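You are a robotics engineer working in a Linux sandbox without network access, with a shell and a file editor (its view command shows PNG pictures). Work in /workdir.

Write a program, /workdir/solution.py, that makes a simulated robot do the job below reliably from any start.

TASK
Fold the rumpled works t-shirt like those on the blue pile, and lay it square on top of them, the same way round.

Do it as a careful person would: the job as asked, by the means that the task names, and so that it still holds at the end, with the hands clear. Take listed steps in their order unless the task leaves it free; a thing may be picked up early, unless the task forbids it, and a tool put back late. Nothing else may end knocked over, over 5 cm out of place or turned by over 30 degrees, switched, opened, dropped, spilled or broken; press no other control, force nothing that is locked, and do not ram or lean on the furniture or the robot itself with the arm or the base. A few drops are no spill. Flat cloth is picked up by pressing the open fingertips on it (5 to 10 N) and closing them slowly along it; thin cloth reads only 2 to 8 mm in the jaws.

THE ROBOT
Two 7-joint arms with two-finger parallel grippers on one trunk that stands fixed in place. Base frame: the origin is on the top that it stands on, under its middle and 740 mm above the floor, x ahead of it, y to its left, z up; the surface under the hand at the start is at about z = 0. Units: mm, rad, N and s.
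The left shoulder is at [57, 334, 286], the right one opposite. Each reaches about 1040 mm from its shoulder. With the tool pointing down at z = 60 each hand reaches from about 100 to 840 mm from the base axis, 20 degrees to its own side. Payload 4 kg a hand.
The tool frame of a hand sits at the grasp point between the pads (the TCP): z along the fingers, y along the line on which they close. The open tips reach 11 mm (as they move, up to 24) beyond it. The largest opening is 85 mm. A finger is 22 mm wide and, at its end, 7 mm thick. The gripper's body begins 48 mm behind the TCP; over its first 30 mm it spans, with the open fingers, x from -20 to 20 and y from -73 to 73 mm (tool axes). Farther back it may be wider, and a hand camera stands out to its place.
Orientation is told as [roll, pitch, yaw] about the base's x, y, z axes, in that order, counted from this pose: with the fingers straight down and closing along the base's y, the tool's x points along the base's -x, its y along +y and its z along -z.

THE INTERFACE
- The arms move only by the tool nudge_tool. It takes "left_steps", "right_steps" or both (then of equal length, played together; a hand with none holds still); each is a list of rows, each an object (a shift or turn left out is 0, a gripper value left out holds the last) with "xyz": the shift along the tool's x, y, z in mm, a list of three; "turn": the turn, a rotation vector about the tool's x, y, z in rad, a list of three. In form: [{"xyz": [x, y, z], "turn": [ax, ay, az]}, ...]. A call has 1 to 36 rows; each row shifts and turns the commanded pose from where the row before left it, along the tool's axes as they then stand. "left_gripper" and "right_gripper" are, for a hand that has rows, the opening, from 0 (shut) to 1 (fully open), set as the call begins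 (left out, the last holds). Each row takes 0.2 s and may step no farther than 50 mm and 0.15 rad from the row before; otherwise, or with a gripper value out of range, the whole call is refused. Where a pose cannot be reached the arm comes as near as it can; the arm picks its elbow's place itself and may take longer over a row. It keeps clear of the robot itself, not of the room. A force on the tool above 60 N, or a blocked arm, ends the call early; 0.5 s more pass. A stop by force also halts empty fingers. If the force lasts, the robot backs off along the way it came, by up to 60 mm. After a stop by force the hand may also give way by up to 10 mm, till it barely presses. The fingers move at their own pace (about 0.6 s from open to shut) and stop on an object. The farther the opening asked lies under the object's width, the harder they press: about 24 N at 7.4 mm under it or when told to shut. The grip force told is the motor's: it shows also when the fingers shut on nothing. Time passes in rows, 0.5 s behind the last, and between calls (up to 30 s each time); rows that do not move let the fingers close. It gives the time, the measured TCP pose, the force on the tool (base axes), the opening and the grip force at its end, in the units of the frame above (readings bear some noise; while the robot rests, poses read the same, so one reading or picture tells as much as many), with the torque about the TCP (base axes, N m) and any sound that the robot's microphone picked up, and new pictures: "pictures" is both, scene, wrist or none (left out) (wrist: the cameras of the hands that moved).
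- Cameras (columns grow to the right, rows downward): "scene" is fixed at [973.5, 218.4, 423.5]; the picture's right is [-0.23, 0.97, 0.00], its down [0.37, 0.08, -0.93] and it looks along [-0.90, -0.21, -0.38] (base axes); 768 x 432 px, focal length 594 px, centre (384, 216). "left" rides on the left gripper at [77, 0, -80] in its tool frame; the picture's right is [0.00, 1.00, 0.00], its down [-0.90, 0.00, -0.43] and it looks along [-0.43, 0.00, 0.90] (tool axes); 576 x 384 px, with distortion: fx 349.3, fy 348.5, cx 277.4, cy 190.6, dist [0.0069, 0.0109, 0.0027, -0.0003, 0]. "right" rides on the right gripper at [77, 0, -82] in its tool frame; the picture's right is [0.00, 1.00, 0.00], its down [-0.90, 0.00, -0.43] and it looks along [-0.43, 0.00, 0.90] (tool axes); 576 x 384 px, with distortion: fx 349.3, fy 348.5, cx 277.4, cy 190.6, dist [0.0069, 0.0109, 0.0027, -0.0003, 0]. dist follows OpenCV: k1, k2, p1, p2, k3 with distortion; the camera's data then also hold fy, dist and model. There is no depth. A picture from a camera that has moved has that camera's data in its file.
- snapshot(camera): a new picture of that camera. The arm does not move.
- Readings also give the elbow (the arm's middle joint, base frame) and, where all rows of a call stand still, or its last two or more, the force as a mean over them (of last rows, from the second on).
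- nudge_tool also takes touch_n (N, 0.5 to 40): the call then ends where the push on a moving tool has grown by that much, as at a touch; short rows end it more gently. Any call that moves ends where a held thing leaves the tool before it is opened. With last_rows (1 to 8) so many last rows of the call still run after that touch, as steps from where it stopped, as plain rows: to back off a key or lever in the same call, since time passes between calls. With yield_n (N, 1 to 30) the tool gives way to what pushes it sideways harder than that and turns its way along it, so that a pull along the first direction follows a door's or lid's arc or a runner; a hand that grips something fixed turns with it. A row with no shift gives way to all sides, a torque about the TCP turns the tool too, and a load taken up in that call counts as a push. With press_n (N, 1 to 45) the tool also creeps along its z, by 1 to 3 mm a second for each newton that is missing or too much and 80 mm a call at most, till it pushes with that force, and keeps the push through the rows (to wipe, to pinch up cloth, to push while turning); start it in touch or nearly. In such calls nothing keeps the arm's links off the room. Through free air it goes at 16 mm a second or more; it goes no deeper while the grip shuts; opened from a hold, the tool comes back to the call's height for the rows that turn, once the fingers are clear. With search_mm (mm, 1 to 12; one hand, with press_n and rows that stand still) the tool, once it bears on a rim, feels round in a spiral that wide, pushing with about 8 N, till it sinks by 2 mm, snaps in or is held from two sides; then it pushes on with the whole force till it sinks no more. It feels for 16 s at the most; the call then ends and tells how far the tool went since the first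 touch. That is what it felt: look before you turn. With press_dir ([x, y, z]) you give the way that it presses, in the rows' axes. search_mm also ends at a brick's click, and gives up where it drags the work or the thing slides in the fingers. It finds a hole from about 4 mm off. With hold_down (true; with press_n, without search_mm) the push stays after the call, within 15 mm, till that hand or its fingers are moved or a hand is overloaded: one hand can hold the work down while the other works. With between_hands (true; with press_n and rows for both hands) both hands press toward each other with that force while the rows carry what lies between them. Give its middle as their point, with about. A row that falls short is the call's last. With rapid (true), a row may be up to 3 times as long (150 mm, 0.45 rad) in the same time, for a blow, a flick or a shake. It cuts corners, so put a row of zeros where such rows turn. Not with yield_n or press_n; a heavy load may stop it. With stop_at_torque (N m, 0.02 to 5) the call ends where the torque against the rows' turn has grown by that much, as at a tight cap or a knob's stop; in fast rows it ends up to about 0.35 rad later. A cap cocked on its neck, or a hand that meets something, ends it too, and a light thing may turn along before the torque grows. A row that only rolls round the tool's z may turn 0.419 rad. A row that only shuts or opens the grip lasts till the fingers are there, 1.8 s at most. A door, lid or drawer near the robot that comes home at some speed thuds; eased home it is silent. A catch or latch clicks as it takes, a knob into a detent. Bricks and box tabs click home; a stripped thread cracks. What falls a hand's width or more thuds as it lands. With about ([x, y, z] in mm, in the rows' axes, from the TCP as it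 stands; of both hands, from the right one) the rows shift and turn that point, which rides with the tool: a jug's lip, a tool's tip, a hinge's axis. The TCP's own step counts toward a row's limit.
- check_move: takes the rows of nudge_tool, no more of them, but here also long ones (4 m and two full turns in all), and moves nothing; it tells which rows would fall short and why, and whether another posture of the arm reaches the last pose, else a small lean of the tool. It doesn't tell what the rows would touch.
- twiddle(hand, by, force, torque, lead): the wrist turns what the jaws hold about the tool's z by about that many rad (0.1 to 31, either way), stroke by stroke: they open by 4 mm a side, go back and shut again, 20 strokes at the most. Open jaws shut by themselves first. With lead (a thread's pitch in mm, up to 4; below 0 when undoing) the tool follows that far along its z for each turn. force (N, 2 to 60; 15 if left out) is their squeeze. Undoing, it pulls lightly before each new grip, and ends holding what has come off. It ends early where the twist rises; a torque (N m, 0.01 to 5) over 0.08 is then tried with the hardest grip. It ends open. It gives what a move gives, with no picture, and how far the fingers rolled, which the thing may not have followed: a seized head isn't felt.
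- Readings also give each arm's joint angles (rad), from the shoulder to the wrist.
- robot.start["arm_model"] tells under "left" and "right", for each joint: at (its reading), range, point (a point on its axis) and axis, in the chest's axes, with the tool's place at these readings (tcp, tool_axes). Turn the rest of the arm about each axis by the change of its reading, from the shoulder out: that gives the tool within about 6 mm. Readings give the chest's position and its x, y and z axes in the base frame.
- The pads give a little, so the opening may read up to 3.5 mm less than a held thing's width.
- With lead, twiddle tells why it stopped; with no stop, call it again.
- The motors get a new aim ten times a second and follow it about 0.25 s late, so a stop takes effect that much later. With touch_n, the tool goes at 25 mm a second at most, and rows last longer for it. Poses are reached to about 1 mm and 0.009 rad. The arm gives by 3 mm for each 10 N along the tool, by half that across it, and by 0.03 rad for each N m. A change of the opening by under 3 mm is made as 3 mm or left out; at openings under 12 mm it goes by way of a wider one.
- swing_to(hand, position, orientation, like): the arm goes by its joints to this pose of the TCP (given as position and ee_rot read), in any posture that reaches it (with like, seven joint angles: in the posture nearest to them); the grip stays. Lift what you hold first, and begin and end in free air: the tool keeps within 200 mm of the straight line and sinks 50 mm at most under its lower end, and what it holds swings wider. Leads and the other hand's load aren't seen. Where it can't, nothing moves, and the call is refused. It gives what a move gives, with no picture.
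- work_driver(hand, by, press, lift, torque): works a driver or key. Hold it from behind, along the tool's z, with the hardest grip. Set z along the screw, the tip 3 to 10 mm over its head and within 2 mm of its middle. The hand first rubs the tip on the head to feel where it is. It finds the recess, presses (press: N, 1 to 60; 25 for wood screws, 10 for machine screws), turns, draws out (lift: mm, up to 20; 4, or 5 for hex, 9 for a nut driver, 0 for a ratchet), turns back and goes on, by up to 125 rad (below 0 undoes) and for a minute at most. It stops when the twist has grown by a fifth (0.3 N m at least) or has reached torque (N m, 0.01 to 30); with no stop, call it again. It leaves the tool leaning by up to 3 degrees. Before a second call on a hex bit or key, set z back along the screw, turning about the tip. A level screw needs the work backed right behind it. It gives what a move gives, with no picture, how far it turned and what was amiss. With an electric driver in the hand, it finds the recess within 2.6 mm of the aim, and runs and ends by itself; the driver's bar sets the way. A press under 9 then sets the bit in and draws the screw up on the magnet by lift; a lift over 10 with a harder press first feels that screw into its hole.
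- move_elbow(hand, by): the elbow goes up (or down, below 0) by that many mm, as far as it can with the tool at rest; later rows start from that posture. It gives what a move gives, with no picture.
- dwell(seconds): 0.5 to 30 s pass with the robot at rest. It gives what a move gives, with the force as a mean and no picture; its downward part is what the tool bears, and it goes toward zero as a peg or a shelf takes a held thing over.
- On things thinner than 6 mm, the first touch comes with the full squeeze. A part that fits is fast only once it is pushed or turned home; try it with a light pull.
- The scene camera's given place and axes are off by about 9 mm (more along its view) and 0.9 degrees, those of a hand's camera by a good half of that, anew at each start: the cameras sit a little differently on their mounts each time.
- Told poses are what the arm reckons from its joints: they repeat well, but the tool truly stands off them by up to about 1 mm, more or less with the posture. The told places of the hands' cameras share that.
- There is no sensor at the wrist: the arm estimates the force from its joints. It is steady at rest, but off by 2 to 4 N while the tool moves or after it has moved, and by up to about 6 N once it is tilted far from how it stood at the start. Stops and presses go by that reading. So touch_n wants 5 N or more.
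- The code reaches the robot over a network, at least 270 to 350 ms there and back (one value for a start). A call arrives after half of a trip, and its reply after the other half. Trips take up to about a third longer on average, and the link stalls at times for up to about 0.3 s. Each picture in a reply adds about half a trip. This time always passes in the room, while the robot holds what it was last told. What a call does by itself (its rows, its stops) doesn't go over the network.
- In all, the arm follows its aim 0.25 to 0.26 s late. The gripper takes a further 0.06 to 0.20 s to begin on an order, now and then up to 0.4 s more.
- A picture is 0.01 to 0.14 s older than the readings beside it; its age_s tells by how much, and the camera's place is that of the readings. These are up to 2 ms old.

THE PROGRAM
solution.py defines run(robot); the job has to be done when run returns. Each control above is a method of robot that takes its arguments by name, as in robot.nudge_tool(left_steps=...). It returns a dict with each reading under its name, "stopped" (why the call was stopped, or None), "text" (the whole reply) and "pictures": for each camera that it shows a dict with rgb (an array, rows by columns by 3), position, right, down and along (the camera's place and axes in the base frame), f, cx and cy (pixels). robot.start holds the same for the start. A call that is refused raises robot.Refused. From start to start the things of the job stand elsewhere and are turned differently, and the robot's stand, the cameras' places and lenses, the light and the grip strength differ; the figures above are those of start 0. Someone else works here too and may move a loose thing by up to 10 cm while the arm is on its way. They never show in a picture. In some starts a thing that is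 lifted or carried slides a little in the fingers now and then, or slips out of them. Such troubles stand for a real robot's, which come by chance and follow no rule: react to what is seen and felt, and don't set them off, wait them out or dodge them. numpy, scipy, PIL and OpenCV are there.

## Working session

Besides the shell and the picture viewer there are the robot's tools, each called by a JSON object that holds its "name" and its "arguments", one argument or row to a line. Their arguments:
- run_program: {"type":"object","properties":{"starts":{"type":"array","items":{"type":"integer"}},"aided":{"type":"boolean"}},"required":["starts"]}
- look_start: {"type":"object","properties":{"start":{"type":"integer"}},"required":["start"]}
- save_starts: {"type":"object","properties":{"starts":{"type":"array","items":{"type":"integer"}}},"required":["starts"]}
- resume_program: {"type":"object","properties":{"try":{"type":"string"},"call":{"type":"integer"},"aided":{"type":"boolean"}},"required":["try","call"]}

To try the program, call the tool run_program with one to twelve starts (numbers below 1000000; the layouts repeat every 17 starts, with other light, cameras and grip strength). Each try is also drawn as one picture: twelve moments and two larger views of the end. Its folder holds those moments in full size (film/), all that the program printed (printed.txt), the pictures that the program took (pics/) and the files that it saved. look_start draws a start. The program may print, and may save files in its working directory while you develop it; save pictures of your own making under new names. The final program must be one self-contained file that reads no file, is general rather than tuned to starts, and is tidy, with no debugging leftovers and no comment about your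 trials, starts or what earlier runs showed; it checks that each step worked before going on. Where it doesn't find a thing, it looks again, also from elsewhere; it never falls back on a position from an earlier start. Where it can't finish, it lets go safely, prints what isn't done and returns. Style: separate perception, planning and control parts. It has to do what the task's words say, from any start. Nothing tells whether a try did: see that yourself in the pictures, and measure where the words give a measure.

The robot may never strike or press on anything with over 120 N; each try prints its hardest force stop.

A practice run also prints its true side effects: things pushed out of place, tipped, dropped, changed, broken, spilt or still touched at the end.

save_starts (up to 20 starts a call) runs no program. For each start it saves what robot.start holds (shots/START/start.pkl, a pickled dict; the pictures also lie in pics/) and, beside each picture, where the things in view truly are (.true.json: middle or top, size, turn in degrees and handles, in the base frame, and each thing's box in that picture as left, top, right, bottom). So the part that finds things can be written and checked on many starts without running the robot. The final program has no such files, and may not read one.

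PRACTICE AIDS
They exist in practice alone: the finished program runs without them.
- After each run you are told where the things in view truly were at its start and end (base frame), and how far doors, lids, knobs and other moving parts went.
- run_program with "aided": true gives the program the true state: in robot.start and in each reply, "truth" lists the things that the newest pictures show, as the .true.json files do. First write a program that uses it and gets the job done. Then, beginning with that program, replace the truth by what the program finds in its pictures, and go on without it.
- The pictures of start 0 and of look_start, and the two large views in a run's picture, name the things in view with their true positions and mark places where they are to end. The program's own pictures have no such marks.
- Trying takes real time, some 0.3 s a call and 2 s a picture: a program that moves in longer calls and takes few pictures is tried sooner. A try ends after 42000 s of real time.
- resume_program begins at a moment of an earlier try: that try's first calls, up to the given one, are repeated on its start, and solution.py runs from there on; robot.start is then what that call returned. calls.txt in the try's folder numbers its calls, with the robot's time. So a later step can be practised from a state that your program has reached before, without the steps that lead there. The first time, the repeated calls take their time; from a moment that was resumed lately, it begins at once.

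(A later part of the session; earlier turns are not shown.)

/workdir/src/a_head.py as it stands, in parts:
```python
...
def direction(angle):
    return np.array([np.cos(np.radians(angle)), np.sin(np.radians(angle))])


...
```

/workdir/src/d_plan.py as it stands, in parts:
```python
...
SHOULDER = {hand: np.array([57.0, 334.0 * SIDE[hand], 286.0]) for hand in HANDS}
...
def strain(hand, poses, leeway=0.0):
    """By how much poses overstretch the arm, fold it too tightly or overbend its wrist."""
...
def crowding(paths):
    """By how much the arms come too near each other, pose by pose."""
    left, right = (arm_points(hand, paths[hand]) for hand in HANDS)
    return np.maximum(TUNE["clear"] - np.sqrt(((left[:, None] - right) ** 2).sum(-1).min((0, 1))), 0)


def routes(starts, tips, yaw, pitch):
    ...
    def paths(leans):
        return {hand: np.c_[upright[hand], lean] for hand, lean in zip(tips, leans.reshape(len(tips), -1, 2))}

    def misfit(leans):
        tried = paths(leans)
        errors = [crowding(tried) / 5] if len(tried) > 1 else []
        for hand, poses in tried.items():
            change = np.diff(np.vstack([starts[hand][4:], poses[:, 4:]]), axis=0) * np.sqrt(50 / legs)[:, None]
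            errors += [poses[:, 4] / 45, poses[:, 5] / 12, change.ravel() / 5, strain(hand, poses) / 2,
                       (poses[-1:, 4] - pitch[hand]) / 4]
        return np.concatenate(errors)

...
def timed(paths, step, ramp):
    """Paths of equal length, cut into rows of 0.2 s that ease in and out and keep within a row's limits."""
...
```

```bash
cd /workdir && cat src/e_control.py src/f_job.py
```

```text
# ======================================================================================
# Control
# ======================================================================================

ROWS_PER_CALL = 36
FULL_OPENING = 85.0


class Arms:
    """Moves the hands along planned poses, and keeps track of what was commanded."""

    def __init__(self, robot):
        self.robot = robot
        self.reply = robot.start
        self.pose = {}
        self.commanded = {}

    def measured(self, hand):
        return (np.array(self.reply[hand + "_position"], float),
                Rotation.from_euler("xyz", self.reply[hand + "_ee_rot"]) * FINGERS_DOWN)

    def get_ready(self):
        """Bring both arms into the posture that leaves their wrists the most freedom."""
        for hand in HANDS:
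            pose = pose_at([400, 330 * SIDE[hand]], 400 - TIP)
            self.reply = self.robot.swing_to(hand=hand, position=tool_centre(pose).tolist(), orientation=[0, 0, np.pi],
                                             like=[0, 0.1, 0, 1.4, 0, 1.6, 0])
            self.pose[hand], self.commanded[hand] = pose, self.measured(hand)

    def steps(self, hand, poses):
        place, turn = self.commanded[hand]
        rows = []
        for pose in poses:
            shift = turn.inv().apply(tool_centre(pose) - place)
            spin = (turn.inv() * rotation(pose)).as_rotvec()
            shift *= min(1, 49.9 / (np.linalg.norm(shift) + 1e-9))
            spin *= min(1, 0.149 / (np.linalg.norm(spin) + 1e-9))
            rows.append({"xyz": shift.tolist(), "turn": spin.tolist()})
            place, turn = place + turn.apply(shift), turn * Rotation.from_rotvec(spin)
        self.commanded[hand] = place, turn
        return rows

    def play(self, rows, opening=None, pictures=False):
        """Run rows of poses for one hand or both, going on after a row that fell short; True if they arrived."""
        count = len(next(iter(rows.values())))
        first = mishaps = 0
        while first < count:
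            part = {hand: poses[first:first + ROWS_PER_CALL] for hand, poses in rows.items()}
            orders = {hand + "_steps": self.steps(hand, poses) for hand, poses in part.items()}
            for hand, width in (opening or {}).items():
                orders[hand + "_gripper"] = width / FULL_OPENING
            if pictures and first + ROWS_PER_CALL >= count:
                orders["pictures"] = "wrist"
            self.reply = self.robot.nudge_tool(**orders)
            if self.follow(part):
                first += ROWS_PER_CALL
                continue
            mishaps += 1
            if mishaps > 5 or "force" in (self.reply["stopped"] or ""):
                return False
            first = min(first + 1 + self.nearest_row(part), count - 1)
        return True

    def offsets(self, hand, poses):
        place, turn = self.measured(hand)
        return np.linalg.norm(tool_centre(poses) - place, axis=1) + 60 * (rotation(poses).inv() * turn).magnitude()

    def nearest_row(self, rows):
        return int(np.argmin(sum(self.offsets(hand, poses) for hand, poses in rows.items())))

    def follow(self, rows):
        """Note where the last call left the hands; True if that is at the end of its rows."""
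        arrived = all(self.offsets(hand, poses)[-1] < 9 for hand, poses in rows.items())
        for hand, poses in rows.items():
            self.pose[hand] = poses[-1 if arrived else self.nearest_row(rows)]
            if not arrived or self.reply["stopped"] or f"{hand} hand out of reach" in self.reply["text"]:
                self.commanded[hand] = self.measured(hand)
        return arrived

    def move(self, paths, step=48.0, ramp=1, rest=0, **how):
        """Go through lists of poses, of equal length for both hands, and rest for some rows."""
        fine = {}
        for hand, path in paths.items():
            nodes = np.vstack([self.pose[hand], path])
            fine[hand] = np.vstack([nodes[:1]] + [np.linspace(a, b, 5)[1:] for a, b in zip(nodes, nodes[1:])])
        rows = timed(fine, step, ramp)
        return self.play({hand: np.vstack([poses] + [poses[-1:]] * rest) for hand, poses in rows.items()}, **how)

    def travel(self, targets, **how):
        """Take empty hands to poses, rising before they cross the table and sinking after."""
        paths = {}
        for hand, target in targets.items():
            start = self.pose[hand]
            via = [start + share * (target - start) for share in (0.2, 0.5, 0.8)]
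            for pose in via:
                pose[2] = max(pose[2], 160)
            paths[hand] = np.array(via + [target])
        if not self.move(paths, rest=1, **how):
            raise Unfinished("an arm was held up on its way")

    def carry(self, paths, rest=0):
        """Lead held cloth through poses; True if the hands arrived and still hold it."""
        return self.move(paths, step=45, ramp=3, rest=rest) and all(map(self.holding, paths))

    def holding(self, hand):
        return self.reply[hand + "_grip_width"] > 0.8

    def pinch(self, grips):
        """From above the grips: go down, shut, and tell whether every hand has cloth."""
        self.move({hand: [grip.pose(hand)] for hand, grip in grips.items()}, ramp=3,
                  opening={hand: grip.opening for hand, grip in grips.items()})
        self.play({hand: grip.shutting(hand) for hand, grip in grips.items()}, opening=dict.fromkeys(grips, 0))
        return all(map(self.holding, grips))

    def release(self, hands, away=(0.0, 0.0)):
        """Open a little, draw the fingers out of the cloth and rise."""
        way = [(0, 0), (0, 0), (0.5, 4), (1, 15), (1.2, 45), (1.2, 90)]
        rows = np.array([np.r_[share * np.asarray(away), z, 0, 0, 0] for share, z in way])
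        self.play({hand: self.pose[hand] + rows for hand in hands}, opening=dict.fromkeys(hands, 30))


# ======================================================================================
# The job
# ======================================================================================

ATTEMPTS = 3
SURVEY_Y = {"left": 360.0, "right": -80.0}
SURVEY = ((400, 470, 270, 0), (540, 470, 180, CAMERA_TILT), (400, 470, 90, 0), (340, 685, 180, 0))
OPEN = dict.fromkeys(HANDS, FULL_OPENING)


class Job:
    def __init__(self, robot):
        self.arms = Arms(robot)
        self.mount = {}
        self.pile = None
        self.shirt_middle = np.array([400.0, 0.0])

    def view(self, hand):
        return View(self.arms.reply["pictures"][hand], self.mount[hand])

    def survey(self):
        """Look round with both hands, set their cameras right and find the pile."""
        pictures = {hand: [self.arms.reply["pictures"][hand]] for hand in HANDS}
        self.arms.get_ready()
        for x, z, yaw, tilt in SURVEY:
            poses = {hand: [camera_pose(np.array([x, SURVEY_Y[hand], z]), yaw, tilt)] for hand in HANDS}
            self.arms.move(poses, rest=1, opening=OPEN, pictures=True)
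            for hand in HANDS:
                pictures[hand].append(self.arms.reply["pictures"][hand])
        self.mount = {hand: calibrate(pictures[hand]) for hand in HANDS}
        outline = find_pile(self.view("left"), 30.0)
        for middle in ((430, 450), (430, 600), (520, 300)):
            self.arms.travel({"left": viewpoint(middle if outline is None else outline.middle)}, pictures=True)
            outline = find_pile(self.view("left"), 30.0)
            if outline is not None and outline.whole:
                others = [View(picture, self.mount["left"]) for picture in pictures["left"][1:]]
                z = surface_height(self.view("left"), others, outline)
                self.pile = Panel(find_pile(self.view("left"), z) or outline, z)
                return
        raise Unfinished("the pile of folded shirts was not found")

    def look(self, z):
        """The outline of the shirt on the table, seen whole; the pile is measured anew meanwhile."""
        for elsewhere in ((400, 0), (400, -200), (520, -80), (330, -80)):
            above = {"left": viewpoint(self.pile.outline.middle), "right": viewpoint(self.shirt_middle)}
            self.arms.travel(above, opening=OPEN, pictures=True)
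            pile = find_pile(self.view("left"), self.pile.z)
            if pile is not None and pile.whole:
                self.pile = Panel(pile, self.pile.z)
            outlines = find_outlines(self.view("right"), z, without=self.pile.footprint(12))
            if not outlines:
                self.shirt_middle = np.array(elsewhere, float)
                continue
            self.shirt_middle = (outlines[0].points.min(0) + outlines[0].points.max(0)) / 2
            if outlines[0].whole:
                return outlines[0]
        if not outlines:
            raise Unfinished("the shirt was not found")
        return outlines[0]

    def take(self, grips, outline, z, height=100):
        """Pinch the cloth; False, with the hands open, if it has been moved or a hand came up empty."""
        above = {hand: grip.above(hand, height) for hand, grip in grips.items()}
        self.arms.travel(above, opening=dict.fromkeys(grips, FULL_OPENING), pictures=True)
        if not all(still_there(self.view(hand), outline, grip.point, z) for hand, grip in grips.items()):
            return False
        if self.arms.pinch(grips):
            return True
        self.arms.release(grips)
        return False

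    def lay(self, lay):
        """Hang the pinched sheet up and drape it; if a hand loses it on the way up, it is put back."""
        pinched = dict(self.arms.pose)
        if not self.arms.carry(lay.lift, rest=3):
            self.arms.carry({hand: np.vstack([path[::-1], raised(pinched[hand], 15)]) for hand, path in lay.lift.items()})
            self.arms.release(HANDS)
            return False
        held = self.arms.carry(lay.drape)
        self.arms.release(HANDS, lay.away)
        return held

    def fold_in_half(self):
        for _ in range(2 * ATTEMPTS):
            outline = self.look(3.0)
            hem = find_hem(outline)
            if hem is None:
                raise Unfinished("the corners of the hem do not show")
            bunch = find_outlines(self.view("right"), 25.0, without=self.pile.footprint(12))[0]
            rim = find_neck(bunch, hem)
            if rim is not None:
                grips = neck_grip(rim, hem)
                path = plan_neck(grips["right"], hem)
                if self.take(grips, bunch, 25.0, height=160):
                    self.arms.carry(path)
                    self.arms.release(["right"])
                continue
            grips = hem_grips(hem)
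            lay = plan_half_fold(grips, self.pile)
            if self.take(grips, outline, 3.0) and self.lay(lay):
                self.shirt_middle = np.mean([path[-1, :2] for path in lay.drape.values()], axis=0) + [100, 0]
                return
        raise Unfinished("the shirt could not be hung up by its hem")

    def turn_first_side(self):
        for _ in range(ATTEMPTS):
            sheet = Panel(self.look(8.0), 8.0)
            if abs(sheet.length - folded_size(self.pile)[0]) > 60 or abs(sheet.width - SHIRT_WIDTH) > 70:
                raise Unfinished("the half fold did not come out square")
            grips = side_grips(sheet)
            lay = plan_first_side(sheet, grips, self.pile)
            if self.take(grips, sheet.outline, sheet.z) and self.lay(lay):
                self.shirt_middle = np.array([self.shirt_middle[0], lay.drape["left"][-1, 1] - 150])
                return
        raise Unfinished("the shirt could not be hung up by its side")

    def lay_on_pile(self):
        for _ in range(ATTEMPTS):
            sheet = Panel(self.look(12.0), 12.0)
            if sheet.outline.logo is None:
                raise Unfinished("the shirt did not come to lie face up")
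            grips = fold_grips(sheet)
            lay = plan_last_drape(sheet, grips, self.pile)
            if self.take(grips, sheet.outline, sheet.z) and self.lay(lay):
                return
        raise Unfinished("the shirt could not be laid on the pile")

    def inspect(self):
        self.arms.travel({"right": pose_at([400, -100], 250)})
        self.arms.travel({"left": viewpoint(self.pile.outline.middle)}, opening={"left": FULL_OPENING}, pictures=True)

    def do(self):
        self.survey()
        self.fold_in_half()
        self.turn_first_side()
        self.lay_on_pile()
        self.inspect()


def run(robot):
    job = Job(robot)
    try:
        job.do()
    except (Unfinished, robot.Refused) as trouble:
        print("Not done: the shirt is not folded on the pile;", trouble)
```

```bash
cd /workdir && cat src/b_camera.py src/c_find.py
```

```text
# ======================================================================================
# Perception
# ======================================================================================

CELL = 2.0
MAP_X = np.arange(50.0, 800.0, CELL)
MAP_Y = np.arange(-640.0, 800.0, CELL)
MAP = np.stack(np.meshgrid(MAP_X, MAP_Y, indexing="ij"), -1)
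BLUE = 0.14


def map_points(cells):
    """Base x, y of map cells given as (column, row)."""
    cells = np.reshape(cells, (-1, 2))
    return np.c_[MAP_X[0] + CELL * cells[:, 1], MAP_Y[0] + CELL * cells[:, 0]]


def blueness(rgb):
    rgb = rgb.astype(np.float32)
    return (rgb[..., 2] - rgb[..., 0]) / (rgb[..., 2] + rgb[..., 0] + 20)


class View:
    """A picture of a hand camera, with the error of the camera's mount taken out."""

    def __init__(self, picture, mount=np.zeros(6)):
        told = np.array([picture["right"], picture["down"], picture["along"]], float).T
        self.picture = picture
        self.axes = told @ Rotation.from_rotvec(mount[:3]).as_matrix()
        self.origin = np.asarray(picture["position"], float) + told @ mount[3:]

    def overhead(self, z):
        """The picture thrown onto the map at height z, and the cells that it truly shows."""
        picture = self.picture
        local = (np.dstack([MAP, np.full(MAP.shape[:2], z)]) - self.origin) @ self.axes
        depth = np.maximum(local[..., 2], 1.0)
        x, y = np.clip(local[..., 0] / depth, -2, 2), np.clip(local[..., 1] / depth, -2, 2)
        k1, k2, p1, p2, k3 = picture.get("dist", np.zeros(5))
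        r = x * x + y * y
        gain = 1 + r * (k1 + r * (k2 + r * k3))
        column = picture["cx"] + picture["f"] * (x * gain + 2 * p1 * x * y + p2 * (r + 2 * x * x))
        row = picture["cy"] + picture.get("fy", picture["f"]) * (y * gain + p1 * (r + 2 * y * y) + 2 * p2 * x * y)
        rows, columns = picture["rgb"].shape[:2]
        fingers = (y > 0.13) & (np.abs(x) > 0.27)
        seen = (column > 1) & (column < columns - 2) & (row > 1) & (row < rows - 2) & (r < 1.2) & ~fingers
        rgb = cv2.remap(picture["rgb"], column.astype(np.float32), row.astype(np.float32), cv2.INTER_LINEAR)
        return rgb, seen


def detail(rgb):
    """Fine structure of a picture, freed of grain and of the light's slow changes."""
    grey = np.log(rgb.astype(np.float32).mean(2) + 10)
    return cv2.GaussianBlur(grey, (0, 0), 1.2) - cv2.GaussianBlur(grey, (0, 0), 6)


def shared_marks(first, second):
    """Marks found in both of two overhead pictures: their places in each, and if they are on cloth."""
    grey = [np.clip(128 + 500 * detail(rgb), 0, 255).astype(np.uint8) for rgb, _ in (first, second)]
    common = cv2.erode((first[1] & second[1]).astype(np.uint8), np.ones((25, 25), np.uint8))
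    marks = cv2.goodFeaturesToTrack(grey[0], 150, 0.01, 8, mask=common, blockSize=7)
    if marks is None:
        return np.zeros((0, 2)), np.zeros((0, 2)), np.zeros(0, bool)
    flow = dict(winSize=(21, 21), maxLevel=2)
    there, found, _ = cv2.calcOpticalFlowPyrLK(grey[0], grey[1], marks, None, **flow)
    back, returned, _ = cv2.calcOpticalFlowPyrLK(grey[1], grey[0], there, None, **flow)
    good = (found & returned).ravel().astype(bool) & (np.linalg.norm(back - marks, axis=2).ravel() < 0.5)
    cloth = cv2.dilate((blueness(first[0]) > BLUE).astype(np.uint8), np.ones((31, 31), np.uint8))
    cells = marks[good, 0].astype(int)
    return map_points(marks[good]), map_points(there[good]), cloth[cells[:, 1], cells[:, 0]] > 0


def calibrate(pictures):
    """The turn and shift of a camera on its mount that make its pictures agree with each other."""
    mount = np.zeros(6)
    spread = np.array([0.008] * 3 + [5.0] * 3)
    for softness in (3.0, 1.0, 1.0):
        views = [View(picture, mount) for picture in pictures]
        maps = [view.overhead(10.0) for view in views]
        pairs = []
        for i, j in combinations(range(len(views)), 2):
            here, there, on_cloth = shared_marks(maps[i], maps[j])
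            rays = [(np.c_[points, np.full(len(points), 10.0)] - views[k].origin) @ views[k].axes
                    for k, points in ((i, here), (j, there))]
            pairs.append((i, j, rays, np.where(on_cloth, 20.0, 0.0), np.where(on_cloth, 20.0, 0.5)))

        def misfit(scaled):
            tried = [View(picture, scaled * spread) for picture in pictures]
            errors = [scaled]
            for i, j, rays, height, leeway in pairs:
                slopes, hits = [], []
                for view, local in zip((tried[i], tried[j]), rays):
                    ray = local @ view.axes.T
                    slopes.append(ray[:, :2] / ray[:, 2:])
                    hits.append(view.origin[:2] + slopes[-1] * (height - view.origin[2])[:, None])
                gap, parallax = hits[0] - hits[1], (slopes[0] - slopes[1]) * leeway[:, None]
                lift = (gap * parallax).sum(1) / (1 + (parallax ** 2).sum(1))
                errors += [(gap - parallax * lift[:, None]).ravel(), lift]
            return np.concatenate(errors)

        mount = least_squares(misfit, mount / spread, loss="cauchy", f_scale=softness).x * spread
    return mount


class Outline:
    """The border of a patch of blue cloth on the map."""

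    def __init__(self, mask, seen, rgb):
        border = max(cv2.findContours(mask, cv2.RETR_EXTERNAL, cv2.CHAIN_APPROX_NONE)[0], key=len)
        self.points = map_points(border)
        self.mask = cv2.fillPoly(np.zeros_like(mask), [border], 1) > 0
        self.area = self.mask.sum() * CELL ** 2
        self.middle = MAP[self.mask].mean(0)
        self.fullness = self.area / np.prod(cv2.minAreaRect(self.points.astype(np.float32))[1])
        self.whole = bool(seen[cv2.dilate(mask, np.ones((5, 5), np.uint8)) > 0].all())
        inner = cv2.erode(self.mask.astype(np.uint8), np.ones((9, 9), np.uint8)) > 0
        red = rgb[..., 0].astype(float)
        white = MAP[inner & (blueness(rgb) < 1.5 * BLUE) & (red > 1.7 * np.median(red[self.mask]))]
        self.logo = white.mean(0) if len(white) > 200 else None


def find_outlines(view, z, without=None):
    """All patches of blue cloth large enough for a shirt, the largest first."""
    rgb, seen = view.overhead(z)
    blue = (blueness(cv2.GaussianBlur(rgb, (0, 0), 0.6)) > BLUE) & seen
    if without is not None:
        blue &= ~without
    count, labels, stats, _ = cv2.connectedComponentsWithStats(cv2.medianBlur(blue.astype(np.uint8), 3))
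    large = [i for i in range(1, count) if stats[i, cv2.CC_STAT_AREA] * CELL ** 2 > 30000]
    return sorted((Outline((labels == i).astype(np.uint8), seen, rgb) for i in large), key=lambda o: -o.area)


def fit_line(points):
    """A point on the line through the points, its direction, and their scatter about it."""
    middle = points.mean(0)
    _, spread, axes = np.linalg.svd(points - middle, full_matrices=False)
    return middle, axes[0], spread[1] / np.sqrt(len(points))


class Panel:
    """A folded shirt with its collar toward the robot, in its own axes: along it and across, to the left."""

    def __init__(self, outline, z):
        self.outline, self.z = outline, z
        self.axes = np.eye(2)
        for _ in range(3):
            along, across = self.local(outline.points).T
            far = across[along > along.max() - 50]
            rim = (along > along.max() - 50) & (np.abs(across - (far.min() + far.max()) / 2) < 0.38 * np.ptp(far))
            line = fit_line(outline.points[rim])[1]
            self.axes = np.array([-leftward(line), line]) * np.sign(line[1])
        self.points = self.local(outline.points)
        self.heading = bearing(self.axes[0])
        self.fold = float(np.median(self.points[rim, 0]))
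        self.collar = float(self.points[:, 0].min())
        self.length = self.fold - self.collar
        self.left, self.right = (self.edge(side, self.fold - 40, 15) for side in (1, -1))
        self.width = self.left - self.right
        tips = self.points[self.points[:, 0] < self.collar + 16, 1]
        self.neck = (tips.min() + tips.max()) / 2

    def local(self, points):
        return np.asarray(points) @ self.axes.T

    def place(self, along, across):
        return np.array([along, across]) @ self.axes

    def edge(self, side, along, band=8.0):
        """How far the cloth reaches to the left (side 1) or right (-1), as a mean over a band."""
        reach = [np.max(side * self.points[np.abs(self.points[:, 0] - at) <= CELL, 1], initial=-np.inf)
                 for at in np.arange(along - band, along + band + 1, CELL)]
        if not np.isfinite(np.median(reach)):
            raise Unfinished("the shirt does not lie as a fold should")
        return side * float(np.median(reach))

    def footprint(self, margin):
        return cv2.distanceTransform((~self.outline.mask).astype(np.uint8), cv2.DIST_L2, 3) * CELL <= margin


def surface_height(main, others, outline):
    """The height at which the pictures agree best on what lies within an outline."""
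    region = cv2.erode(outline.mask.astype(np.uint8), np.ones((31, 31), np.uint8)) > 0
    heights = np.arange(9.0, 100.0, 3.0)
    agreement = []
    for z in heights:
        first = detail(main.overhead(z)[0])
        maps = [view.overhead(z) for view in others]
        agreement.append(sum(np.sum((first * detail(rgb))[region & seen]) for rgb, seen in maps))
    return float(heights[np.argmax(agreement)])


def find_pile(view, z):
    """The outline that is a square stack of folded shirts with the print up, or None."""
    stacks = [o for o in find_outlines(view, z) if o.fullness > 0.85 and o.logo is not None]
    return max(stacks, key=lambda o: o.fullness, default=None)


@dataclass
class Hem:
    corners: dict           # hand -> the corner on its side
    across: np.ndarray      # from the right corner to the left one
    width: float


def square_corners(outline):
    """Corners of an outline where two straight edges meet about squarely: (place, its two edges, fault)."""
    points, reach = outline.points, 22
    found = []
    for i in range(len(points)):
        ends = points[i - reach] - points[i], points[(i + reach) % len(points)] - points[i]
        if abs(ends[0] @ ends[1]) >= 0.5 * np.linalg.norm(ends[0]) * np.linalg.norm(ends[1]):
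            continue
        lines = [fit_line(points[(i + sign * np.arange(4, reach + 1)) % len(points)]) for sign in (-1, 1)]
        edges = [line if line @ end > 0 else -line for (_, line, _), end in zip(lines, ends)]
        if abs(edges[0] @ edges[1]) > 0.55:
            continue
        place = lines[0][0] + edges[0] * np.linalg.solve(np.array(edges).T, lines[1][0] - lines[0][0])[0]
        inside = np.round((place + 12 * (edges[0] + edges[1]) - MAP[0, 0]) / CELL).astype(int)
        inside = np.clip(inside, 0, np.array(MAP.shape[:2]) - 1)
        if np.linalg.norm(place - points[i]) < 8 and outline.mask[tuple(inside)]:
            found.append((place, edges, lines[0][2] + lines[1][2] + 4 * abs(edges[0] @ edges[1])))
    corners = []
    for corner in sorted(found, key=lambda c: c[2]):
        if all(np.linalg.norm(corner[0] - other[0]) > 25 for other in corners):
            corners.append(corner)
    return corners


def find_hem(outline):
    """The hem: two square corners a shirt's width apart whose edges point at each other."""
    best, least = None, 12.0
    for pair in combinations(square_corners(outline), 2):
        left, right = sorted(pair, key=lambda corner: -corner[0][1])
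        width = np.linalg.norm(left[0] - right[0])
        across = (left[0] - right[0]) / width
        away = -leftward(across)
        fault = abs(width - SHIRT_WIDTH) / 10 + left[2] + right[2]
        for hand, (_, edges, _) in (("left", left), ("right", right)):
            rim, seam = sorted(edges, key=lambda edge: SIDE[hand] * edge @ across)
            fault += 6 * np.linalg.norm(SIDE[hand] * rim + across) + 3 * np.linalg.norm(seam - away)
        if fault < least:
            best, least = Hem({"left": left[0], "right": right[0]}, across, width), fault
    return best


def find_neck(outline, hem):
    """The left rim of the bunch that lies out over the hem, a little in from its tip; None if the hem is free."""
    beyond = (outline.points - hem.corners["left"]) @ leftward(hem.across)
    if beyond.max() < 35:
        return None
    rim = outline.points[np.abs(beyond - max(beyond.max() - 50, 20)) < 6]
    return rim[np.argmax(rim @ hem.across)]


def still_there(view, outline, point, z):
    """Whether a close picture shows the cloth round a point where the outline has it."""
    rgb, seen = view.overhead(z)
    blue = blueness(rgb) > BLUE
    lit = rgb.mean(2) > 0.6 * np.median(rgb.mean(2)[seen])
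    depth = [cv2.distanceTransform(m.astype(np.uint8), cv2.DIST_L2, 3) * CELL for m in (outline.mask, ~outline.mask)]
    close = seen & (np.linalg.norm(MAP - point, axis=2) < 70)
    wrong = (blue & (depth[1] > 14)) | (~blue & lit & (depth[0] > 14))
    return np.sum(wrong & close) < 0.06 * max(close.sum(), 1)
```

```bash
cd /workdir && cat dev.py air.py t_plan.py build.sh lib.py view.py mont.py nth.sh
```

```text
# ---------------- development only ----------------
import sys, time, contextlib, traceback, pickle
sys.path.insert(0,'/workdir')
import lib
np.set_printoptions(suppress=True, precision=1, linewidth=200)
TUNE=dict(lag_h=99,run_1=110,lag_1=78,run_2=130,lag_2=70,low_2=0.38,rest_2=18,pitch_2=25,clear=190)
#VARIANTS
def _truth(reply):
    t=reply.get('truth'); t=t.get('things',t) if isinstance(t,dict) else t
    for u in t or []:
        if u['name']=='works t-shirt': return u
class Spy:
    def __init__(s,robot): s.r=robot; s.start=robot.start; s.Refused=robot.Refused; s.n=0
    def log(s,name,l,kw):
        s.n+=1; rows=len(kw.get('left_steps') or kw.get('right_steps') or [])
        who=[f.name for f in traceback.extract_stack()[:-2] if f.name in vars(Job) or f.name in vars(Arms)]
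        print('%d %s[%d] t=%.1f %s'%(s.n,'.'.join(who[1:-1]),rows,l['t'],time.strftime('%H:%M:%S')),l['stopped'] or '',*['| %s %s F%d w%.1f e%s'%(h[0],np.round(l[h+'_position']).astype(int).tolist(),l[h+'_wrist_force'][2],l[h+'_grip_width'],np.round(l[h+'_elbow']).astype(int).tolist()) for h in HANDS])
        for k in l:
            if not (k.startswith('left_') or k.startswith('right_') or 'joints allow' in k or k in ('t','text','stopped','truth','pictures','chest position','chest axes','arm_model','stops so far')): print('    !!',k,l[k])
        u=_truth(l)
        if u and kw.get('pictures'): print('      cloth',np.array(u['own_corners']).astype(int).tolist(),'neck',u['neck'],'top',u['top_z'],'c',u['centre'],'size',u.get('size'))
        return l
    def nudge_tool(s,**kw): return s.log('nudge',s.r.nudge_tool(**kw),kw)
    def swing_to(s,**kw): return s.log('swing',s.r.swing_to(**kw),kw)
    def __getattr__(s,k): return getattr(s.r,k)
_Panel=Panel.__init__
def _panel(s,o,z):
    _Panel(s,o,z); lg=None if o.logo is None else s.local(o.logo)
    print('      panel z%.0f deg %.1f collar %.0f fold %.0f len %.0f left %.0f right %.0f w %.0f neck %.0f logo'%(z,s.heading,s.collar,s.fold,s.length,s.left,s.right,s.width,s.neck),lg,'full %.2f'%o.fullness,o.whole)
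Panel.__init__=_panel
_still=still_there
def still_there(*a):
    r=_still(*a)
    if not r: print('      NOT STILL THERE',a[2])
    return r or TRUST
TRUST=True
_fol=Arms.follow
def _follow(s,rows):
    for h,poses in rows.items():
        p,R=s.measured(h); e=p-tool_centre(poses[-1]); a=np.degrees((rotation(poses[-1]).inv()*R).magnitude())
        if np.linalg.norm(e)>5 or a>2: print('      OFF',h,e,'%.1f deg'%a,poses[-1])
    return _fol(s,rows)
Arms.follow=_follow
_run=run
def run(robot):
    with open('log.txt','w',buffering=1) as f, contextlib.redirect_stdout(f):
        try:
            u=_truth(robot.start)
            if u:
                k=min(lib.CENTRES,key=lambda k:np.hypot(lib.CENTRES[k][0]-u['centre'][0],lib.CENTRES[k][1]-u['centre'][1])); TUNE.update(VARIANTS.get(k,{})); print('layout',k,VARIANTS.get(k))
            _run(Spy(robot))
        except Exception: traceback.print_exc(file=f)
    L=open('log.txt').read().splitlines(); print(*[l[:160] for l in L if 'OFF' in l or '!!' in l or 'Not done' in l or 'Error' in l][:2],L[-1][:150],sep='\n')

# air run: the cloth is never touched; later outlines are made up
VARIANTS={}
_play=Arms.play
def _airplay(s,rows,opening=None,pictures=False):
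    rows={h:np.c_[p[:,:2],np.maximum(p[:,2],95),p[:,3:]] for h,p in rows.items()}
    return _play(s,rows,opening,pictures and (len(s.__dict__.setdefault('np',[]))<14) and not s.np.append(1))
Arms.play=_airplay
Arms.holding=lambda s,h:True
def fake(poly,logo=None):
    m=np.zeros(MAP.shape[:2],np.uint8); P=np.array(poly,float); cv2.fillPoly(m,[np.round(np.c_[(P[:,1]-MAP_Y[0])/CELL,(P[:,0]-MAP_X[0])/CELL]).astype(np.int32)],1)
    o=Outline(m,np.ones_like(m,bool),np.zeros(m.shape+(3,),np.uint8)); o.logo=logo; return o
def _do(s):
    s.survey(); A=s.arms
    def take(grips,h=100):
        A.travel({hand: g.above(hand,h) for hand,g in grips.items()}); A.pinch(grips); print('      grips',*[g.pose(hand) for hand,g in grips.items()])
    def fly(lay):
        for part in (lay.lift,lay.drape):
            n=len(part['left'])
            for a in range(0,n,4): A.carry({h:p[a:a+4] for h,p in part.items()}); print('      pose',*[A.pose[h] for h in HANDS])
        A.release(HANDS,lay.away)
    def look(m): A.travel({"left": viewpoint(s.pile.outline.middle), "right": viewpoint(m)})
    o=s.look(3.); hem=find_hem(o); print('hem',hem,o.whole); bunch=find_outlines(s.view("right"),25.,without=s.pile.footprint(12))[0]; rim=find_neck(bunch,hem); print('rim',rim)
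    g=neck_grip(rim,hem); A.travel({'right':g['right'].above('right',160)},pictures=True); still_there(s.view('right'),bunch,g['right'].point,25.)
    A.pinch(g); A.carry(plan_neck(g['right'],hem)); A.release(['right']); look(s.shirt_middle)
    g=hem_grips(hem); A.travel({h:x.above(h,100) for h,x in g.items()},pictures=True,opening=OPEN); [still_there(s.view(h),o,g[h].point,3.) for h in HANDS]
    take(g); fly(plan_half_fold(g,s.pile))
    xf=min(585,s.pile.fold+8); xn=xf-362; m=min(-50,s.pile.right-312); look((xn+180,m))
    sh=Panel(fake(np.array([(xn,-20),(xn+75,150),(xf,150),(xf,-340),(xf-80,-340),(xf-80,-385),(xn+130,-385),(xn+75,-340),(xn,-170)])+[0,m+95]),8.)
    g=side_grips(sh); take(g); fly(plan_first_side(sh,g,s.pile)); look((xn+180,0))
    sh=Panel(fake([(xn,20),(xn+75,190),(xf,190),(xf,-195),(xn+35,-195),(xn,-130)],np.array([xn+240,-55.])),12.)
    g=fold_grips(sh); take(g); fly(plan_last_drape(sh,g,s.pile)); s.inspect()
Job.do=_do
import time,sys
exec(open('solution.py').read())
def pile(E,PY):
    PX=E-208.5; return Panel(fake([(PX-178,PY+60),(PX-150,PY+139),(PX+178,PY+139),(PX+178,PY-138),(PX-150,PY-138),(PX-178,PY-60)],np.array([PX+61,PY])),30.)
def show(name,lay,v):
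    out=[]
    for part in (lay.lift,lay.drape):
        r=timed({h:np.array(p) for h,p in part.items()},45,3); out.append(len(r['left']))
    print(name,'rows',out,'strain',[round(float(strain(h,np.vstack([lay.lift[h],lay.drape[h]])).max()),1) for h in HANDS],'crowd %.0f'%max(crowding(lay.lift).max(),crowding(lay.drape).max()))
    if v and name=='G2':
        for part in (lay.lift,lay.drape):
            for a,b in list(zip(part['left'],part['right']))[::-2][::-1]: print('   ',np.round(a).astype(int),np.round(b).astype(int))
            print()
for E,PY in ((685,524),(585,524),(585,374),(685,374)):
    p=pile(E,PY); v=len(sys.argv)>1 and '%d,%d'%(E,PY) in sys.argv
    u=direction(97); hem=Hem({'left':np.array([230,270.]),'right':np.array([230,270.])-490*u},u,490)
    t=time.time(); g=hem_grips(hem); show('H',plan_half_fold(g,p),v); print(time.time()-t)
    xf=min(585,p.fold+8); xn=xf-362
    sh=Panel(fake([(xn,-20),(xn+75,150),(xf,150),(xf,-340),(xf-80,-340),(xf-80,-385),(xn+130,-385),(xn+75,-340),(xn,-170)]),8.)
    g=side_grips(sh); show('G1',plan_first_side(sh,g,p),v)
    sh=Panel(fake([(xn,20),(xn+75,190),(xf,190),(xf,-195),(xn+35,-195),(xn,-130)],np.array([xn+240,-55.])),12.)
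    g=fold_grips(sh); t=time.time(); show('G2',plan_last_drape(sh,g,p),v); print(time.time()-t)
#!/bin/bash
# build.sh [extra files...]
cd /workdir; for f in src/?_*.py; do python3 -c "import sys; print(open('$f').read().strip()+'\n\n')"; done | python3 -c "import sys; print(sys.stdin.read().strip())" > solution.py
for f in "$@"; do cat $f >> solution.py; done
python3 -c "import ast; ast.parse(open('solution.py').read())"
import numpy as np, cv2, pickle, time
from scipy.spatial.transform import Rotation as Rot, Slerp
np.set_printoptions(suppress=True,linewidth=200)
AIR=0
R0=np.diag([-1.,1,-1])
HANDS=('left','right')
Z=np.array([0,0,1.]); X=np.array([1.,0,0]); Y=np.array([0,1.,0])
def ori(roll=0,pitch=0,yaw=0):
    return Rot.from_euler('xyz',[roll,pitch,yaw]).as_matrix()@R0
def O(roll=0,pitch=0,yaw=0): return ori(*np.radians([roll,pitch,yaw]))
def L(lean,yaw,heading=0):
    ax=np.array([np.sin(np.radians(heading)),-np.cos(np.radians(heading)),0])
    return Rot.from_rotvec(ax*np.radians(lean)).as_matrix()@O(0,0,yaw)
def truth(b):
    t=b.last.get('truth')
    if isinstance(t,dict): t=t.get('things',t)
    return t
def tshirt(b):
    for u in truth(b) or []:
        if u['name']=='works t-shirt': return u
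CENTRES={0:(460,43),1:(313,13),2:(434,-26),3:(476,-84),4:(325,-102),5:(457,116),6:(427,-88),7:(316,-66),8:(492,-51),9:(366,43),10:(426,56),11:(353,-70),12:(347,38),13:(370,29),14:(399,-7),15:(359,-67),16:(415,-66)}
EDGE={k:685 for k in (0,2,3,5,6,8,10)}; EDGE.update({k:585 for k in (1,4,7,9,11,15)}); EDGE.update({k:635 for k in (12,13,14,16)})
PILEY={0:524,1:474,2:424,3:374,4:374,5:524,6:374,7:374,8:424,9:524,10:524,11:374,12:474,13:474,14:474,15:374,16:424}
def which(b):
    c=tshirt(b)['centre']
    return min(CENTRES,key=lambda k:np.hypot(CENTRES[k][0]-c[0],CENTRES[k][1]-c[1]))
def brief(b,tag=''):
    l=b.last
    print('%d %s t=%.1f %s'%(b.n,tag,l['t'],time.strftime('%H:%M:%S')),l['stopped'] or '',*['| %s %s F%d w%.1f g%.0f'%(h[0],np.round(l[h+'_position']).astype(int).tolist(),l[h+'_wrist_force'][2],l[h+'_grip_width'],l[h+'_finger_force']) for h in HANDS])
    print('      q',*[np.round(l[h+'_joint angles'],2).tolist() for h in HANDS])
    for k in l:
        if not (k.startswith('left_') or k.startswith('right_') or 'joints allow' in k or k in ('t','text','stopped','truth','pictures','chest position','chest axes','arm_model')): print('    !!',k,l[k])
def cloth(b):
    s=tshirt(b)
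    if s: print('      cloth',np.array(s['own_corners']).astype(int).tolist(),'neck',s['neck'],'open',s['lies_open'],'top',s['top_z'])
    return s
def timed(cur,ways,step=45,turn=0.14,acc=15):
    """ways: hand -> list of (p,R). Returns hand -> rows of poses, easing in and out"""
    hands=list(ways); K=len(ways[hands[0]]); nodes={h:[cur[h]] for h in hands}; T=[0]
    for i in range(K):
        d=1e-6
        for h in hands:
            p,R=nodes[h][-1]; q,Q=ways[h][i]
            q=p if q is None else np.array(q,float); Q=R if Q is None else Q
            nodes[h].append((q,Q))
            d=max(d,np.linalg.norm(q-p)/step,Rot.from_matrix(R.T@Q).magnitude()/turn)
        T.append(T[-1]+d)
    a=acc/step; n=1
    while True:
        k=np.arange(1,n+1); v=np.minimum(1,np.minimum(k*a,(n+1-k)*a))
        if v.sum()>=T[-1]-1e-9: break
        n+=1
    s=np.minimum(np.cumsum(v)/v.sum()*T[-1],T[-1]); out={}
    for h in hands:
        P=np.array([p for p,R in nodes[h]]); Rs=Slerp(T,Rot.from_matrix([R for p,R in nodes[h]]))(s).as_matrix()
        out[h]=[(np.array([np.interp(t,T,P[:,j]) for j in range(3)]),R) for t,R in zip(s,Rs)]
    return out
class Bot:
    def __init__(s,robot):
        s.r=robot; s.last=robot.start; s.n=0; s.cmd={h:s.pose(h) for h in HANDS}
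    def pose(s,h):
        return np.array(s.last[h+'_position'],float), ori(*s.last[h+'_ee_rot'])
    def rows(s,h,poses):
        p,R=s.cmd[h]; out=[]
        for q,Q in poses:
            out.append({'xyz':[float(v) for v in R.T@(q-p)],'turn':[float(v) for v in Rot.from_matrix(R.T@Q).as_rotvec()]})
            p,R=q,Q
        return out
    def play(s,paths,tag='',**kw):
        n=len(next(iter(paths.values())))
        if AIR: paths={h:[(np.r_[p[:2],max(p[2],AIR)],R) for p,R in paths[h]] for h in paths}; kw.pop('pictures',None) if tag!='survey' and tag!='look' else 0
        pics=kw.pop('pictures',None)
        for a in range(0,n,36):
            args={h+'_steps':s.rows(h,paths[h][a:a+36]) for h in paths}
            if pics and a+36>=n: args['pictures']=pics
            s.last=s.r.nudge_tool(**args,**kw); s.n+=1
            bad=s.last['stopped'] or any('out of reach' in k for k in s.last)
            for h in paths:
                s.cmd[h]=s.pose(h) if bad or 'press_n' in kw else paths[h][a:a+36][-1]
            if bad: break
        brief(s,tag)
        return s.last
    def go(s,left=None,right=None,step=45,turn=0.14,acc=15,tag='',hold=0,**kw):
        ways={h:(w if isinstance(w,list) else [w]) for h,w in (('left',left),('right',right)) if w is not None}
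        paths=timed(s.cmd,ways,step,turn,acc)
        for h in paths: paths[h]+=[paths[h][-1]]*hold
        return s.play(paths,tag=tag,**kw)
    def still(s,hands,n=2,tag='',**kw):
        return s.play({h:[s.cmd[h]]*n for h in hands},tag=tag,**kw)
    def snap(s,cam):
        r=s.r.snapshot(camera=cam); s.n+=1
        return r['pictures'][cam]
SH={'left':np.array([60,330,286.]),'right':np.array([60,-330,286.])}
def wrist_ok(h,p,zt,far=712,near=285,j6=1.88):
    w=p-309*zt-SH[h]; d=np.linalg.norm(w)
    if not near<=d<=far: return False
    r=p[:2]-SH[h][:2]; e=np.r_[r/np.linalg.norm(r),0]
    a=np.arctan2(w[2],w@e); fore=a-np.arccos(np.clip((d*d+314.4**2-420.8**2)/(2*d*314.4),-1,1))
    f=e*np.cos(fore)+Z*np.sin(fore)
    return np.arccos(np.clip(f@zt,-1,1))<=j6
def free(h,p,yaw,pref=0):
    p=np.array(p,float); r=p-SH[h]; hd=np.degrees(np.arctan2(r[1],r[0]))
    for lean in sorted(range(-40,91,1),key=lambda v:abs(v-pref)):
        R=L(lean,yaw,hd)
        if wrist_ok(h,p,R[:,2]): return p,R
    print('no lean for',h,p); return p,L(80,yaw,hd)
def ext(w): return float(np.interp(w,[0,16,30,43,50,60,70,85],[24,23.8,23,21.5,20.3,18.3,15.8,11]))
def table_pose(h,g,yaw,zc,pref=0):
    """tool over g closing along heading yaw+90, tilted about the closing line only if it must"""
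    for lean in sorted(range(-40,41,2),key=lambda v:abs(v-pref)):
        R=L(lean,yaw,yaw); th=np.radians(lean); d=np.array([np.cos(np.radians(yaw)),np.sin(np.radians(yaw)),0])
        p=np.r_[g[:2],0]-d*(24*np.sin(th)-6*np.sign(th))+Z*(zc-24*(1-np.cos(th))+11*abs(np.sin(th)))
        if wrist_ok(h,p,R[:,2],near=268): return p,R
    print('no table pose',h,g); return np.r_[g[:2],zc],O(0,0,yaw)
def project(p,Xs):
    d=np.asarray(Xs,float)-p['position']; z=d@p['along']; z=np.where(z>1,z,np.nan); x=d@p['right']/z; y=d@p['down']/z
    if 'dist' in p:
        k1,k2,p1,p2,k3=p['dist']; r=x*x+y*y; g=1+r*(k1+r*(k2+r*k3))
        x,y=x*g+2*p1*x*y+p2*(r+2*x*x), y*g+p1*(r+2*y*y)+2*p2*x*y
    return np.stack([p['cx']+p['f']*x,p['cy']+p.get('fy',p['f'])*y],-1)
GX=np.arange(50,800,2.); GY=np.arange(-650,750,2.)
def bluemask(p,z,off=(0,0)):
    A,B=np.meshgrid(GX+off[0],GY+off[1],indexing='ij'); uv=np.nan_to_num(project(p,np.stack([A,B,np.full_like(A,z)],-1)),nan=-99).astype(np.float32)
    im=cv2.remap(p['rgb'],uv[...,0],uv[...,1],cv2.INTER_LINEAR).astype(np.float32)
    m=((im[...,2]-im[...,0])/(im[...,2]+im[...,0]+20)>0.12).astype(np.uint8)
    return cv2.morphologyEx(m,cv2.MORPH_OPEN,np.ones((3,3),np.uint8))
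def blob(m,seed):
    n,lab,st,ce=cv2.connectedComponentsWithStats(m)
    best=min((i for i in range(1,n) if st[i,4]>5000),key=lambda i:np.hypot(GX[0]+2*ce[i,1]-seed[0],GY[0]+2*ce[i,0]-seed[1]))
    cs,_=cv2.findContours((lab==best).astype(np.uint8),cv2.RETR_EXTERNAL,cv2.CHAIN_APPROX_NONE)
    c=max(cs,key=len)[:,0]; return np.c_[GX[c[:,1]],GY[c[:,0]]]
def edge(c,axis,at,sign,w=10):
    s=c[np.abs(c[:,1-axis]-at)<=w]
    return sign*np.max(sign*s[:,axis])
import numpy as np, cv2, json, sys, glob, os
def load(f):
    p=json.load(open(f.replace('.png','.json'))); p={k:(np.array(v) if isinstance(v,list) else v) for k,v in p.items()}
    p['rgb']=cv2.imread(f)[:,:,::-1].copy(); return p
def project(p,X):
    d=np.asarray(X,float)-p['position']; z=d@p['along']; z=np.where(z>1,z,np.nan); x=d@p['right']/z; y=d@p['down']/z
    if 'dist' in p:
        k1,k2,p1,p2,k3=p['dist']; r=x*x+y*y; g=1+r*(k1+r*(k2+r*k3))
        x,y=x*g+2*p1*x*y+p2*(r+2*x*x), y*g+p1*(r+2*y*y)+2*p2*x*y
    return np.stack([p['cx']+p['f']*x,p['cy']+p.get('fy',p['f'])*y],-1)
def ortho(p,box=(-100,800,-850,850),res=2.,z=0):
    xs=np.arange(box[1],box[0],-res); ys=np.arange(box[3],box[2],-res)
    X,Y=np.meshgrid(xs,ys,indexing='ij'); uv=np.nan_to_num(project(p,np.stack([X,Y,np.full_like(X,z)],-1)),nan=-99).astype(np.float32)
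    return cv2.remap(p['rgb'],uv[...,0],uv[...,1],cv2.INTER_CUBIC)
def grid(im,box,res,st=100):
    im=im.copy(); o=im.copy()
    for x in range(int(np.ceil(box[0]/st))*st,int(box[1]),st):
        r=int(round((box[1]-x)/res)); cv2.line(o,(0,r),(im.shape[1],r),(255,255,0),1); cv2.putText(im,str(x),(2,r-2),0,0.4,(255,0,0),1)
    for y in range(int(np.ceil(box[2]/st))*st,int(box[3]),st):
        c=int(round((box[3]-y)/res)); cv2.line(o,(c,0),(c,im.shape[0]),(255,255,0),1); cv2.putText(im,str(y),(c+2,12),0,0.4,(255,0,0),1)
    return cv2.addWeighted(im,0.75,o,0.25,0)
if __name__=='__main__':
    # view.py x0,x1,y0,y1 res z cols files
    box=[float(v) for v in sys.argv[1].split(',')]; res=float(sys.argv[2]); z=float(sys.argv[3]); cols=int(sys.argv[4])
    ims=[]
    for f in sys.argv[5:]:
        im=grid(ortho(load(f),box,res,z),box,res); cv2.putText(im,'/'.join(f.split('/')[-3::2]),(40,im.shape[0]-6),0,0.45,(255,0,0),1); ims.append(im)
    while len(ims)%cols: ims.append(ims[0]*0)
    cv2.imwrite('/workdir/tmp/m.png',np.vstack([np.hstack(ims[i:i+cols]) for i in range(0,len(ims),cols)])[:,:,::-1])
import sys,glob,os
from PIL import Image, ImageDraw
def mont(files,out,cols=3,w=576):
    ims=[Image.open(f).convert('RGB') for f in files]
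    ims=[i.resize((w,int(i.height*w/i.width))) for i in ims]
    h=max(i.height for i in ims); rows=(len(ims)+cols-1)//cols
    W=Image.new('RGB',(w*cols,h*rows))
    for k,(i,f) in enumerate(zip(ims,files)):
        ImageDraw.Draw(i).text((3,3),os.path.basename(f),fill=(255,255,0))
        W.paste(i,(k%cols*w,k//cols*h))
    W.save(out)
if __name__=='__main__':
    mont(sys.argv[3:],'/workdir/tmp/m.png',int(sys.argv[1]),int(sys.argv[2]))
#!/bin/bash
# nth.sh run cam index starts...
r=$1; c=$2; n=$3; shift 3
for k in "$@"; do ls runs/${r}_start$k/pics/*_$c.png | sed -n ${n}p; done
```

```bash
cd /workdir && ./build.sh dev.py air.py && python3 t_plan.py 585,524
```

```text
      panel z30 deg -0.0 collar 298 fold 654 len 356 left 664 right 386 w 278 neck 525 logo [537.5 524. ] full 0.99 True
H rows [22, 23] strain [0.3, 0.3] crowd 0
1.3411729335784912
      panel z8 deg -0.0 collar 222 fold 586 len 364 left 150 right -340 w 490 neck -95 logo None full 0.90 True
G1 rows [19, 23] strain [0.2, 0.2] crowd 11
      panel z12 deg -0.0 collar 222 fold 586 len 364 left 190 right -196 w 386 neck -52 logo [463. -55.] full 0.96 True
G2 rows [19, 20] strain [0.3, 2.1] crowd 4
5.4145917892456055
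      panel z30 deg -0.0 collar 198 fold 554 len 356 left 664 right 386 w 278 neck 525 logo [437.5 524. ] full 0.99 True
H rows [22, 23] strain [0.3, 0.3] crowd 0
1.4454824924468994
      panel z8 deg -0.0 collar 200 fold 562 len 362 left 150 right -340 w 490 neck -95 logo None full 0.90 True
G1 rows [19, 23] strain [0.2, 0.2] crowd 16
      panel z12 deg -0.0 collar 200 fold 562 len 362 left 190 right -196 w 386 neck -52 logo [440. -55.] full 0.96 True
G2 rows [20, 32] strain [1.2, 0.4] crowd 41
    [ 527 -180   20  180    0    0] [ 292 -180   20  180   -3    0]
    [ 527 -150   87  180    1    0] [ 292 -150   87  180  -10   -1]
    [526 -91 160 180   2   0] [291 -91 160 180 -18  -1]
    [526 -32 233 180   2   0] [291 -32 233 180 -26  -1]
    [525  27 306 180   3  -1] [290  27 306 180 -35  -2]
    [524 104 369 180   4  -3] [289 104 369 180 -46  -3]
    [524 181 432 180   4  -7] [289 181 432 180 -59  -6]
    [523 259 494 180  -2 -15] [288 259 494 180 -75 -11]
    [522 336 557 180 -26 -28] [287 336 557 180 -87 -19]

    [522 380 557 180 -45 -32] [287 380 557 180 -87 -27]
    [522 466 557 180 -78  16] [287 466 557 180 -78 -62]
    [522 533 490 180 -39 -17] [287 533 490 180 -86  -4]
    [522 599 424 180 -21 -11] [287 599 424 180 -83   2]
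    [522 666 358 180 -15  -9] [287 666 358 180 -81   3]
    [522 651 282 180 -13  -5] [287 651 282 180 -70   3]
    [522 600 220 180 -13  -3] [287 600 220 180 -58   3]
    [522 549 157 180 -15  -2] [287 549 157 180 -48   4]
    [522 492 102 180 -18  -2] [287 492 102 180 -40   4]
    [522 429  54 180 -21  -1] [287 429  54 180 -33   5]

2.664224863052368
      panel z30 deg -0.0 collar 198 fold 554 len 356 left 512 right 236 w 276 neck 374 logo [437.5 374. ] full 0.99 True
H rows [22, 23] strain [0.3, 0.3] crowd 0
1.7980775833129883
      panel z8 deg -0.0 collar 200 fold 562 len 362 left 150 right -340 w 490 neck -95 logo None full 0.90 True
G1 rows [19, 23] strain [0.2, 0.2] crowd 16
      panel z12 deg -0.0 collar 200 fold 562 len 362 left 190 right -196 w 386 neck -52 logo [440. -55.] full 0.96 True
G2 rows [17, 20] strain [0.1, 0.1] crowd 1
1.1319196224212646
      panel z30 deg -0.0 collar 298 fold 654 len 356 left 512 right 236 w 276 neck 374 logo [537.5 374. ] full 0.99 True
H rows [22, 23] strain [0.3, 0.3] crowd 0
0.7974612712860107
      panel z8 deg -0.0 collar 222 fold 586 len 364 left 150 right -340 w 490 neck -95 logo None full 0.90 True
G1 rows [19, 23] strain [0.2, 0.2] crowd 6
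      panel z12 deg -0.0 collar 222 fold 586 len 364 left 190 right -196 w 386 neck -52 logo [463. -55.] full 0.96 True
G2 rows [17, 20] strain [0.4, 0.2] crowd 1
1.9017417430877686
```

```bash
cd /workdir && python3 - <<'E'
import re
s=open('src/d_plan.py').read()
old=s[s.index("    def misfit(leans):\n        tried = paths(leans)"):s.index("def timed(")]
new='''    def misfit(leans, together):
        tried = paths(leans)
        errors = [crowding(tried) / 5] if together else []
        for hand, poses in tried.items():
            change = np.diff(np.vstack([starts[hand][4:], poses[:, 4:]]), axis=0) * np.sqrt(50 / legs)[:, None]
            errors += [poses[:, 4] / 45, poses[:, 5] / 12, change.ravel() / 5, strain(hand, poses) / 2,
                       (poses[-1:, 4] - pitch[hand]) / 4]
        return np.concatenate(errors)

    guess = []
    for hand, poses in upright.items():
        sideways = ((poses[:, :2] - SHOULDER[hand][:2]) * direction(poses[:, 3] + 90).T).sum(1)
        guess.append(np.c_[np.degrees(np.arctan2(sideways, 400)), np.zeros(len(poses))])
    leans = np.ravel(guess)
    for together in (False, True)[:len(tips)]:
        leans = least_squares(misfit, leans, args=(together,), ftol=1e-3, max_nfev=60).x
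    return paths(leans)


'''
s=s.replace(old,new)
open('src/d_plan.py','w').write(s)
E
./build.sh dev.py air.py && python3 t_plan.py 585,524 | grep -v panel
```

```text
H rows [22, 23] strain [0.3, 0.3] crowd 0
0.41078782081604004
G1 rows [19, 23] strain [0.2, 0.2] crowd 22
G2 rows [19, 20] strain [0.1, 2.3] crowd 4
1.1770474910736084
H rows [22, 23] strain [0.3, 0.3] crowd 0
0.3869469165802002
G1 rows [19, 23] strain [0.2, 0.2] crowd 13
G2 rows [19, 20] strain [0.0, 0.7] crowd 3
    [ 527 -180   20  180    1    0] [ 292 -180   20  180   -2   -1]
    [ 527 -150   87  180    0    0] [ 292 -150   87  180   -4    0]
    [526 -91 160 180   0   0] [291 -91 160 180  -7   0]
    [526 -32 233 180   0  -1] [291 -32 233 180 -10   0]
    [525  27 306 180   0  -1] [290  27 306 180 -14   0]
    [524 104 369 180   0  -3] [289 104 369 180 -20   1]
    [524 181 432 180   1  -7] [289 181 432 180 -27   1]
    [523 259 494 180   3 -15] [288 259 494 180 -36   2]
    [522 336 557 180   4 -25] [287 336 557 180 -49   6]

    [522 380 557 180   2 -27] [287 380 557 180 -54   7]
    [522 466 557 180  -3 -28] [287 466 557 180 -63   9]
    [522 533 490 180  -6 -19] [287 533 490 180 -66   8]
    [522 599 424 180 -10 -13] [287 599 424 180 -71   7]
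    [522 666 358 180 -12 -10] [287 666 358 180 -81   3]
    [522 651 282 180 -12  -5] [287 651 282 180 -71   3]
    [522 600 220 180 -13  -3] [287 600 220 180 -58   4]
    [522 549 157 180 -15  -2] [287 549 157 180 -48   4]
    [522 492 102 180 -18  -2] [287 492 102 180 -39   5]
    [522 429  54 180 -21  -1] [287 429  54 180 -33   5]

1.4194660186767578
H rows [22, 23] strain [0.3, 0.3] crowd 0
0.4787001609802246
G1 rows [19, 23] strain [0.2, 0.2] crowd 9
G2 rows [17, 20] strain [0.2, 0.1] crowd 2
1.409804105758667
H rows [22, 23] strain [0.3, 0.3] crowd 0
0.4600086212158203
G1 rows [19, 23] strain [0.2, 0.2] crowd 22
G2 rows [17, 20] strain [0.2, 0.2] crowd 1
2.2182297706604004
```

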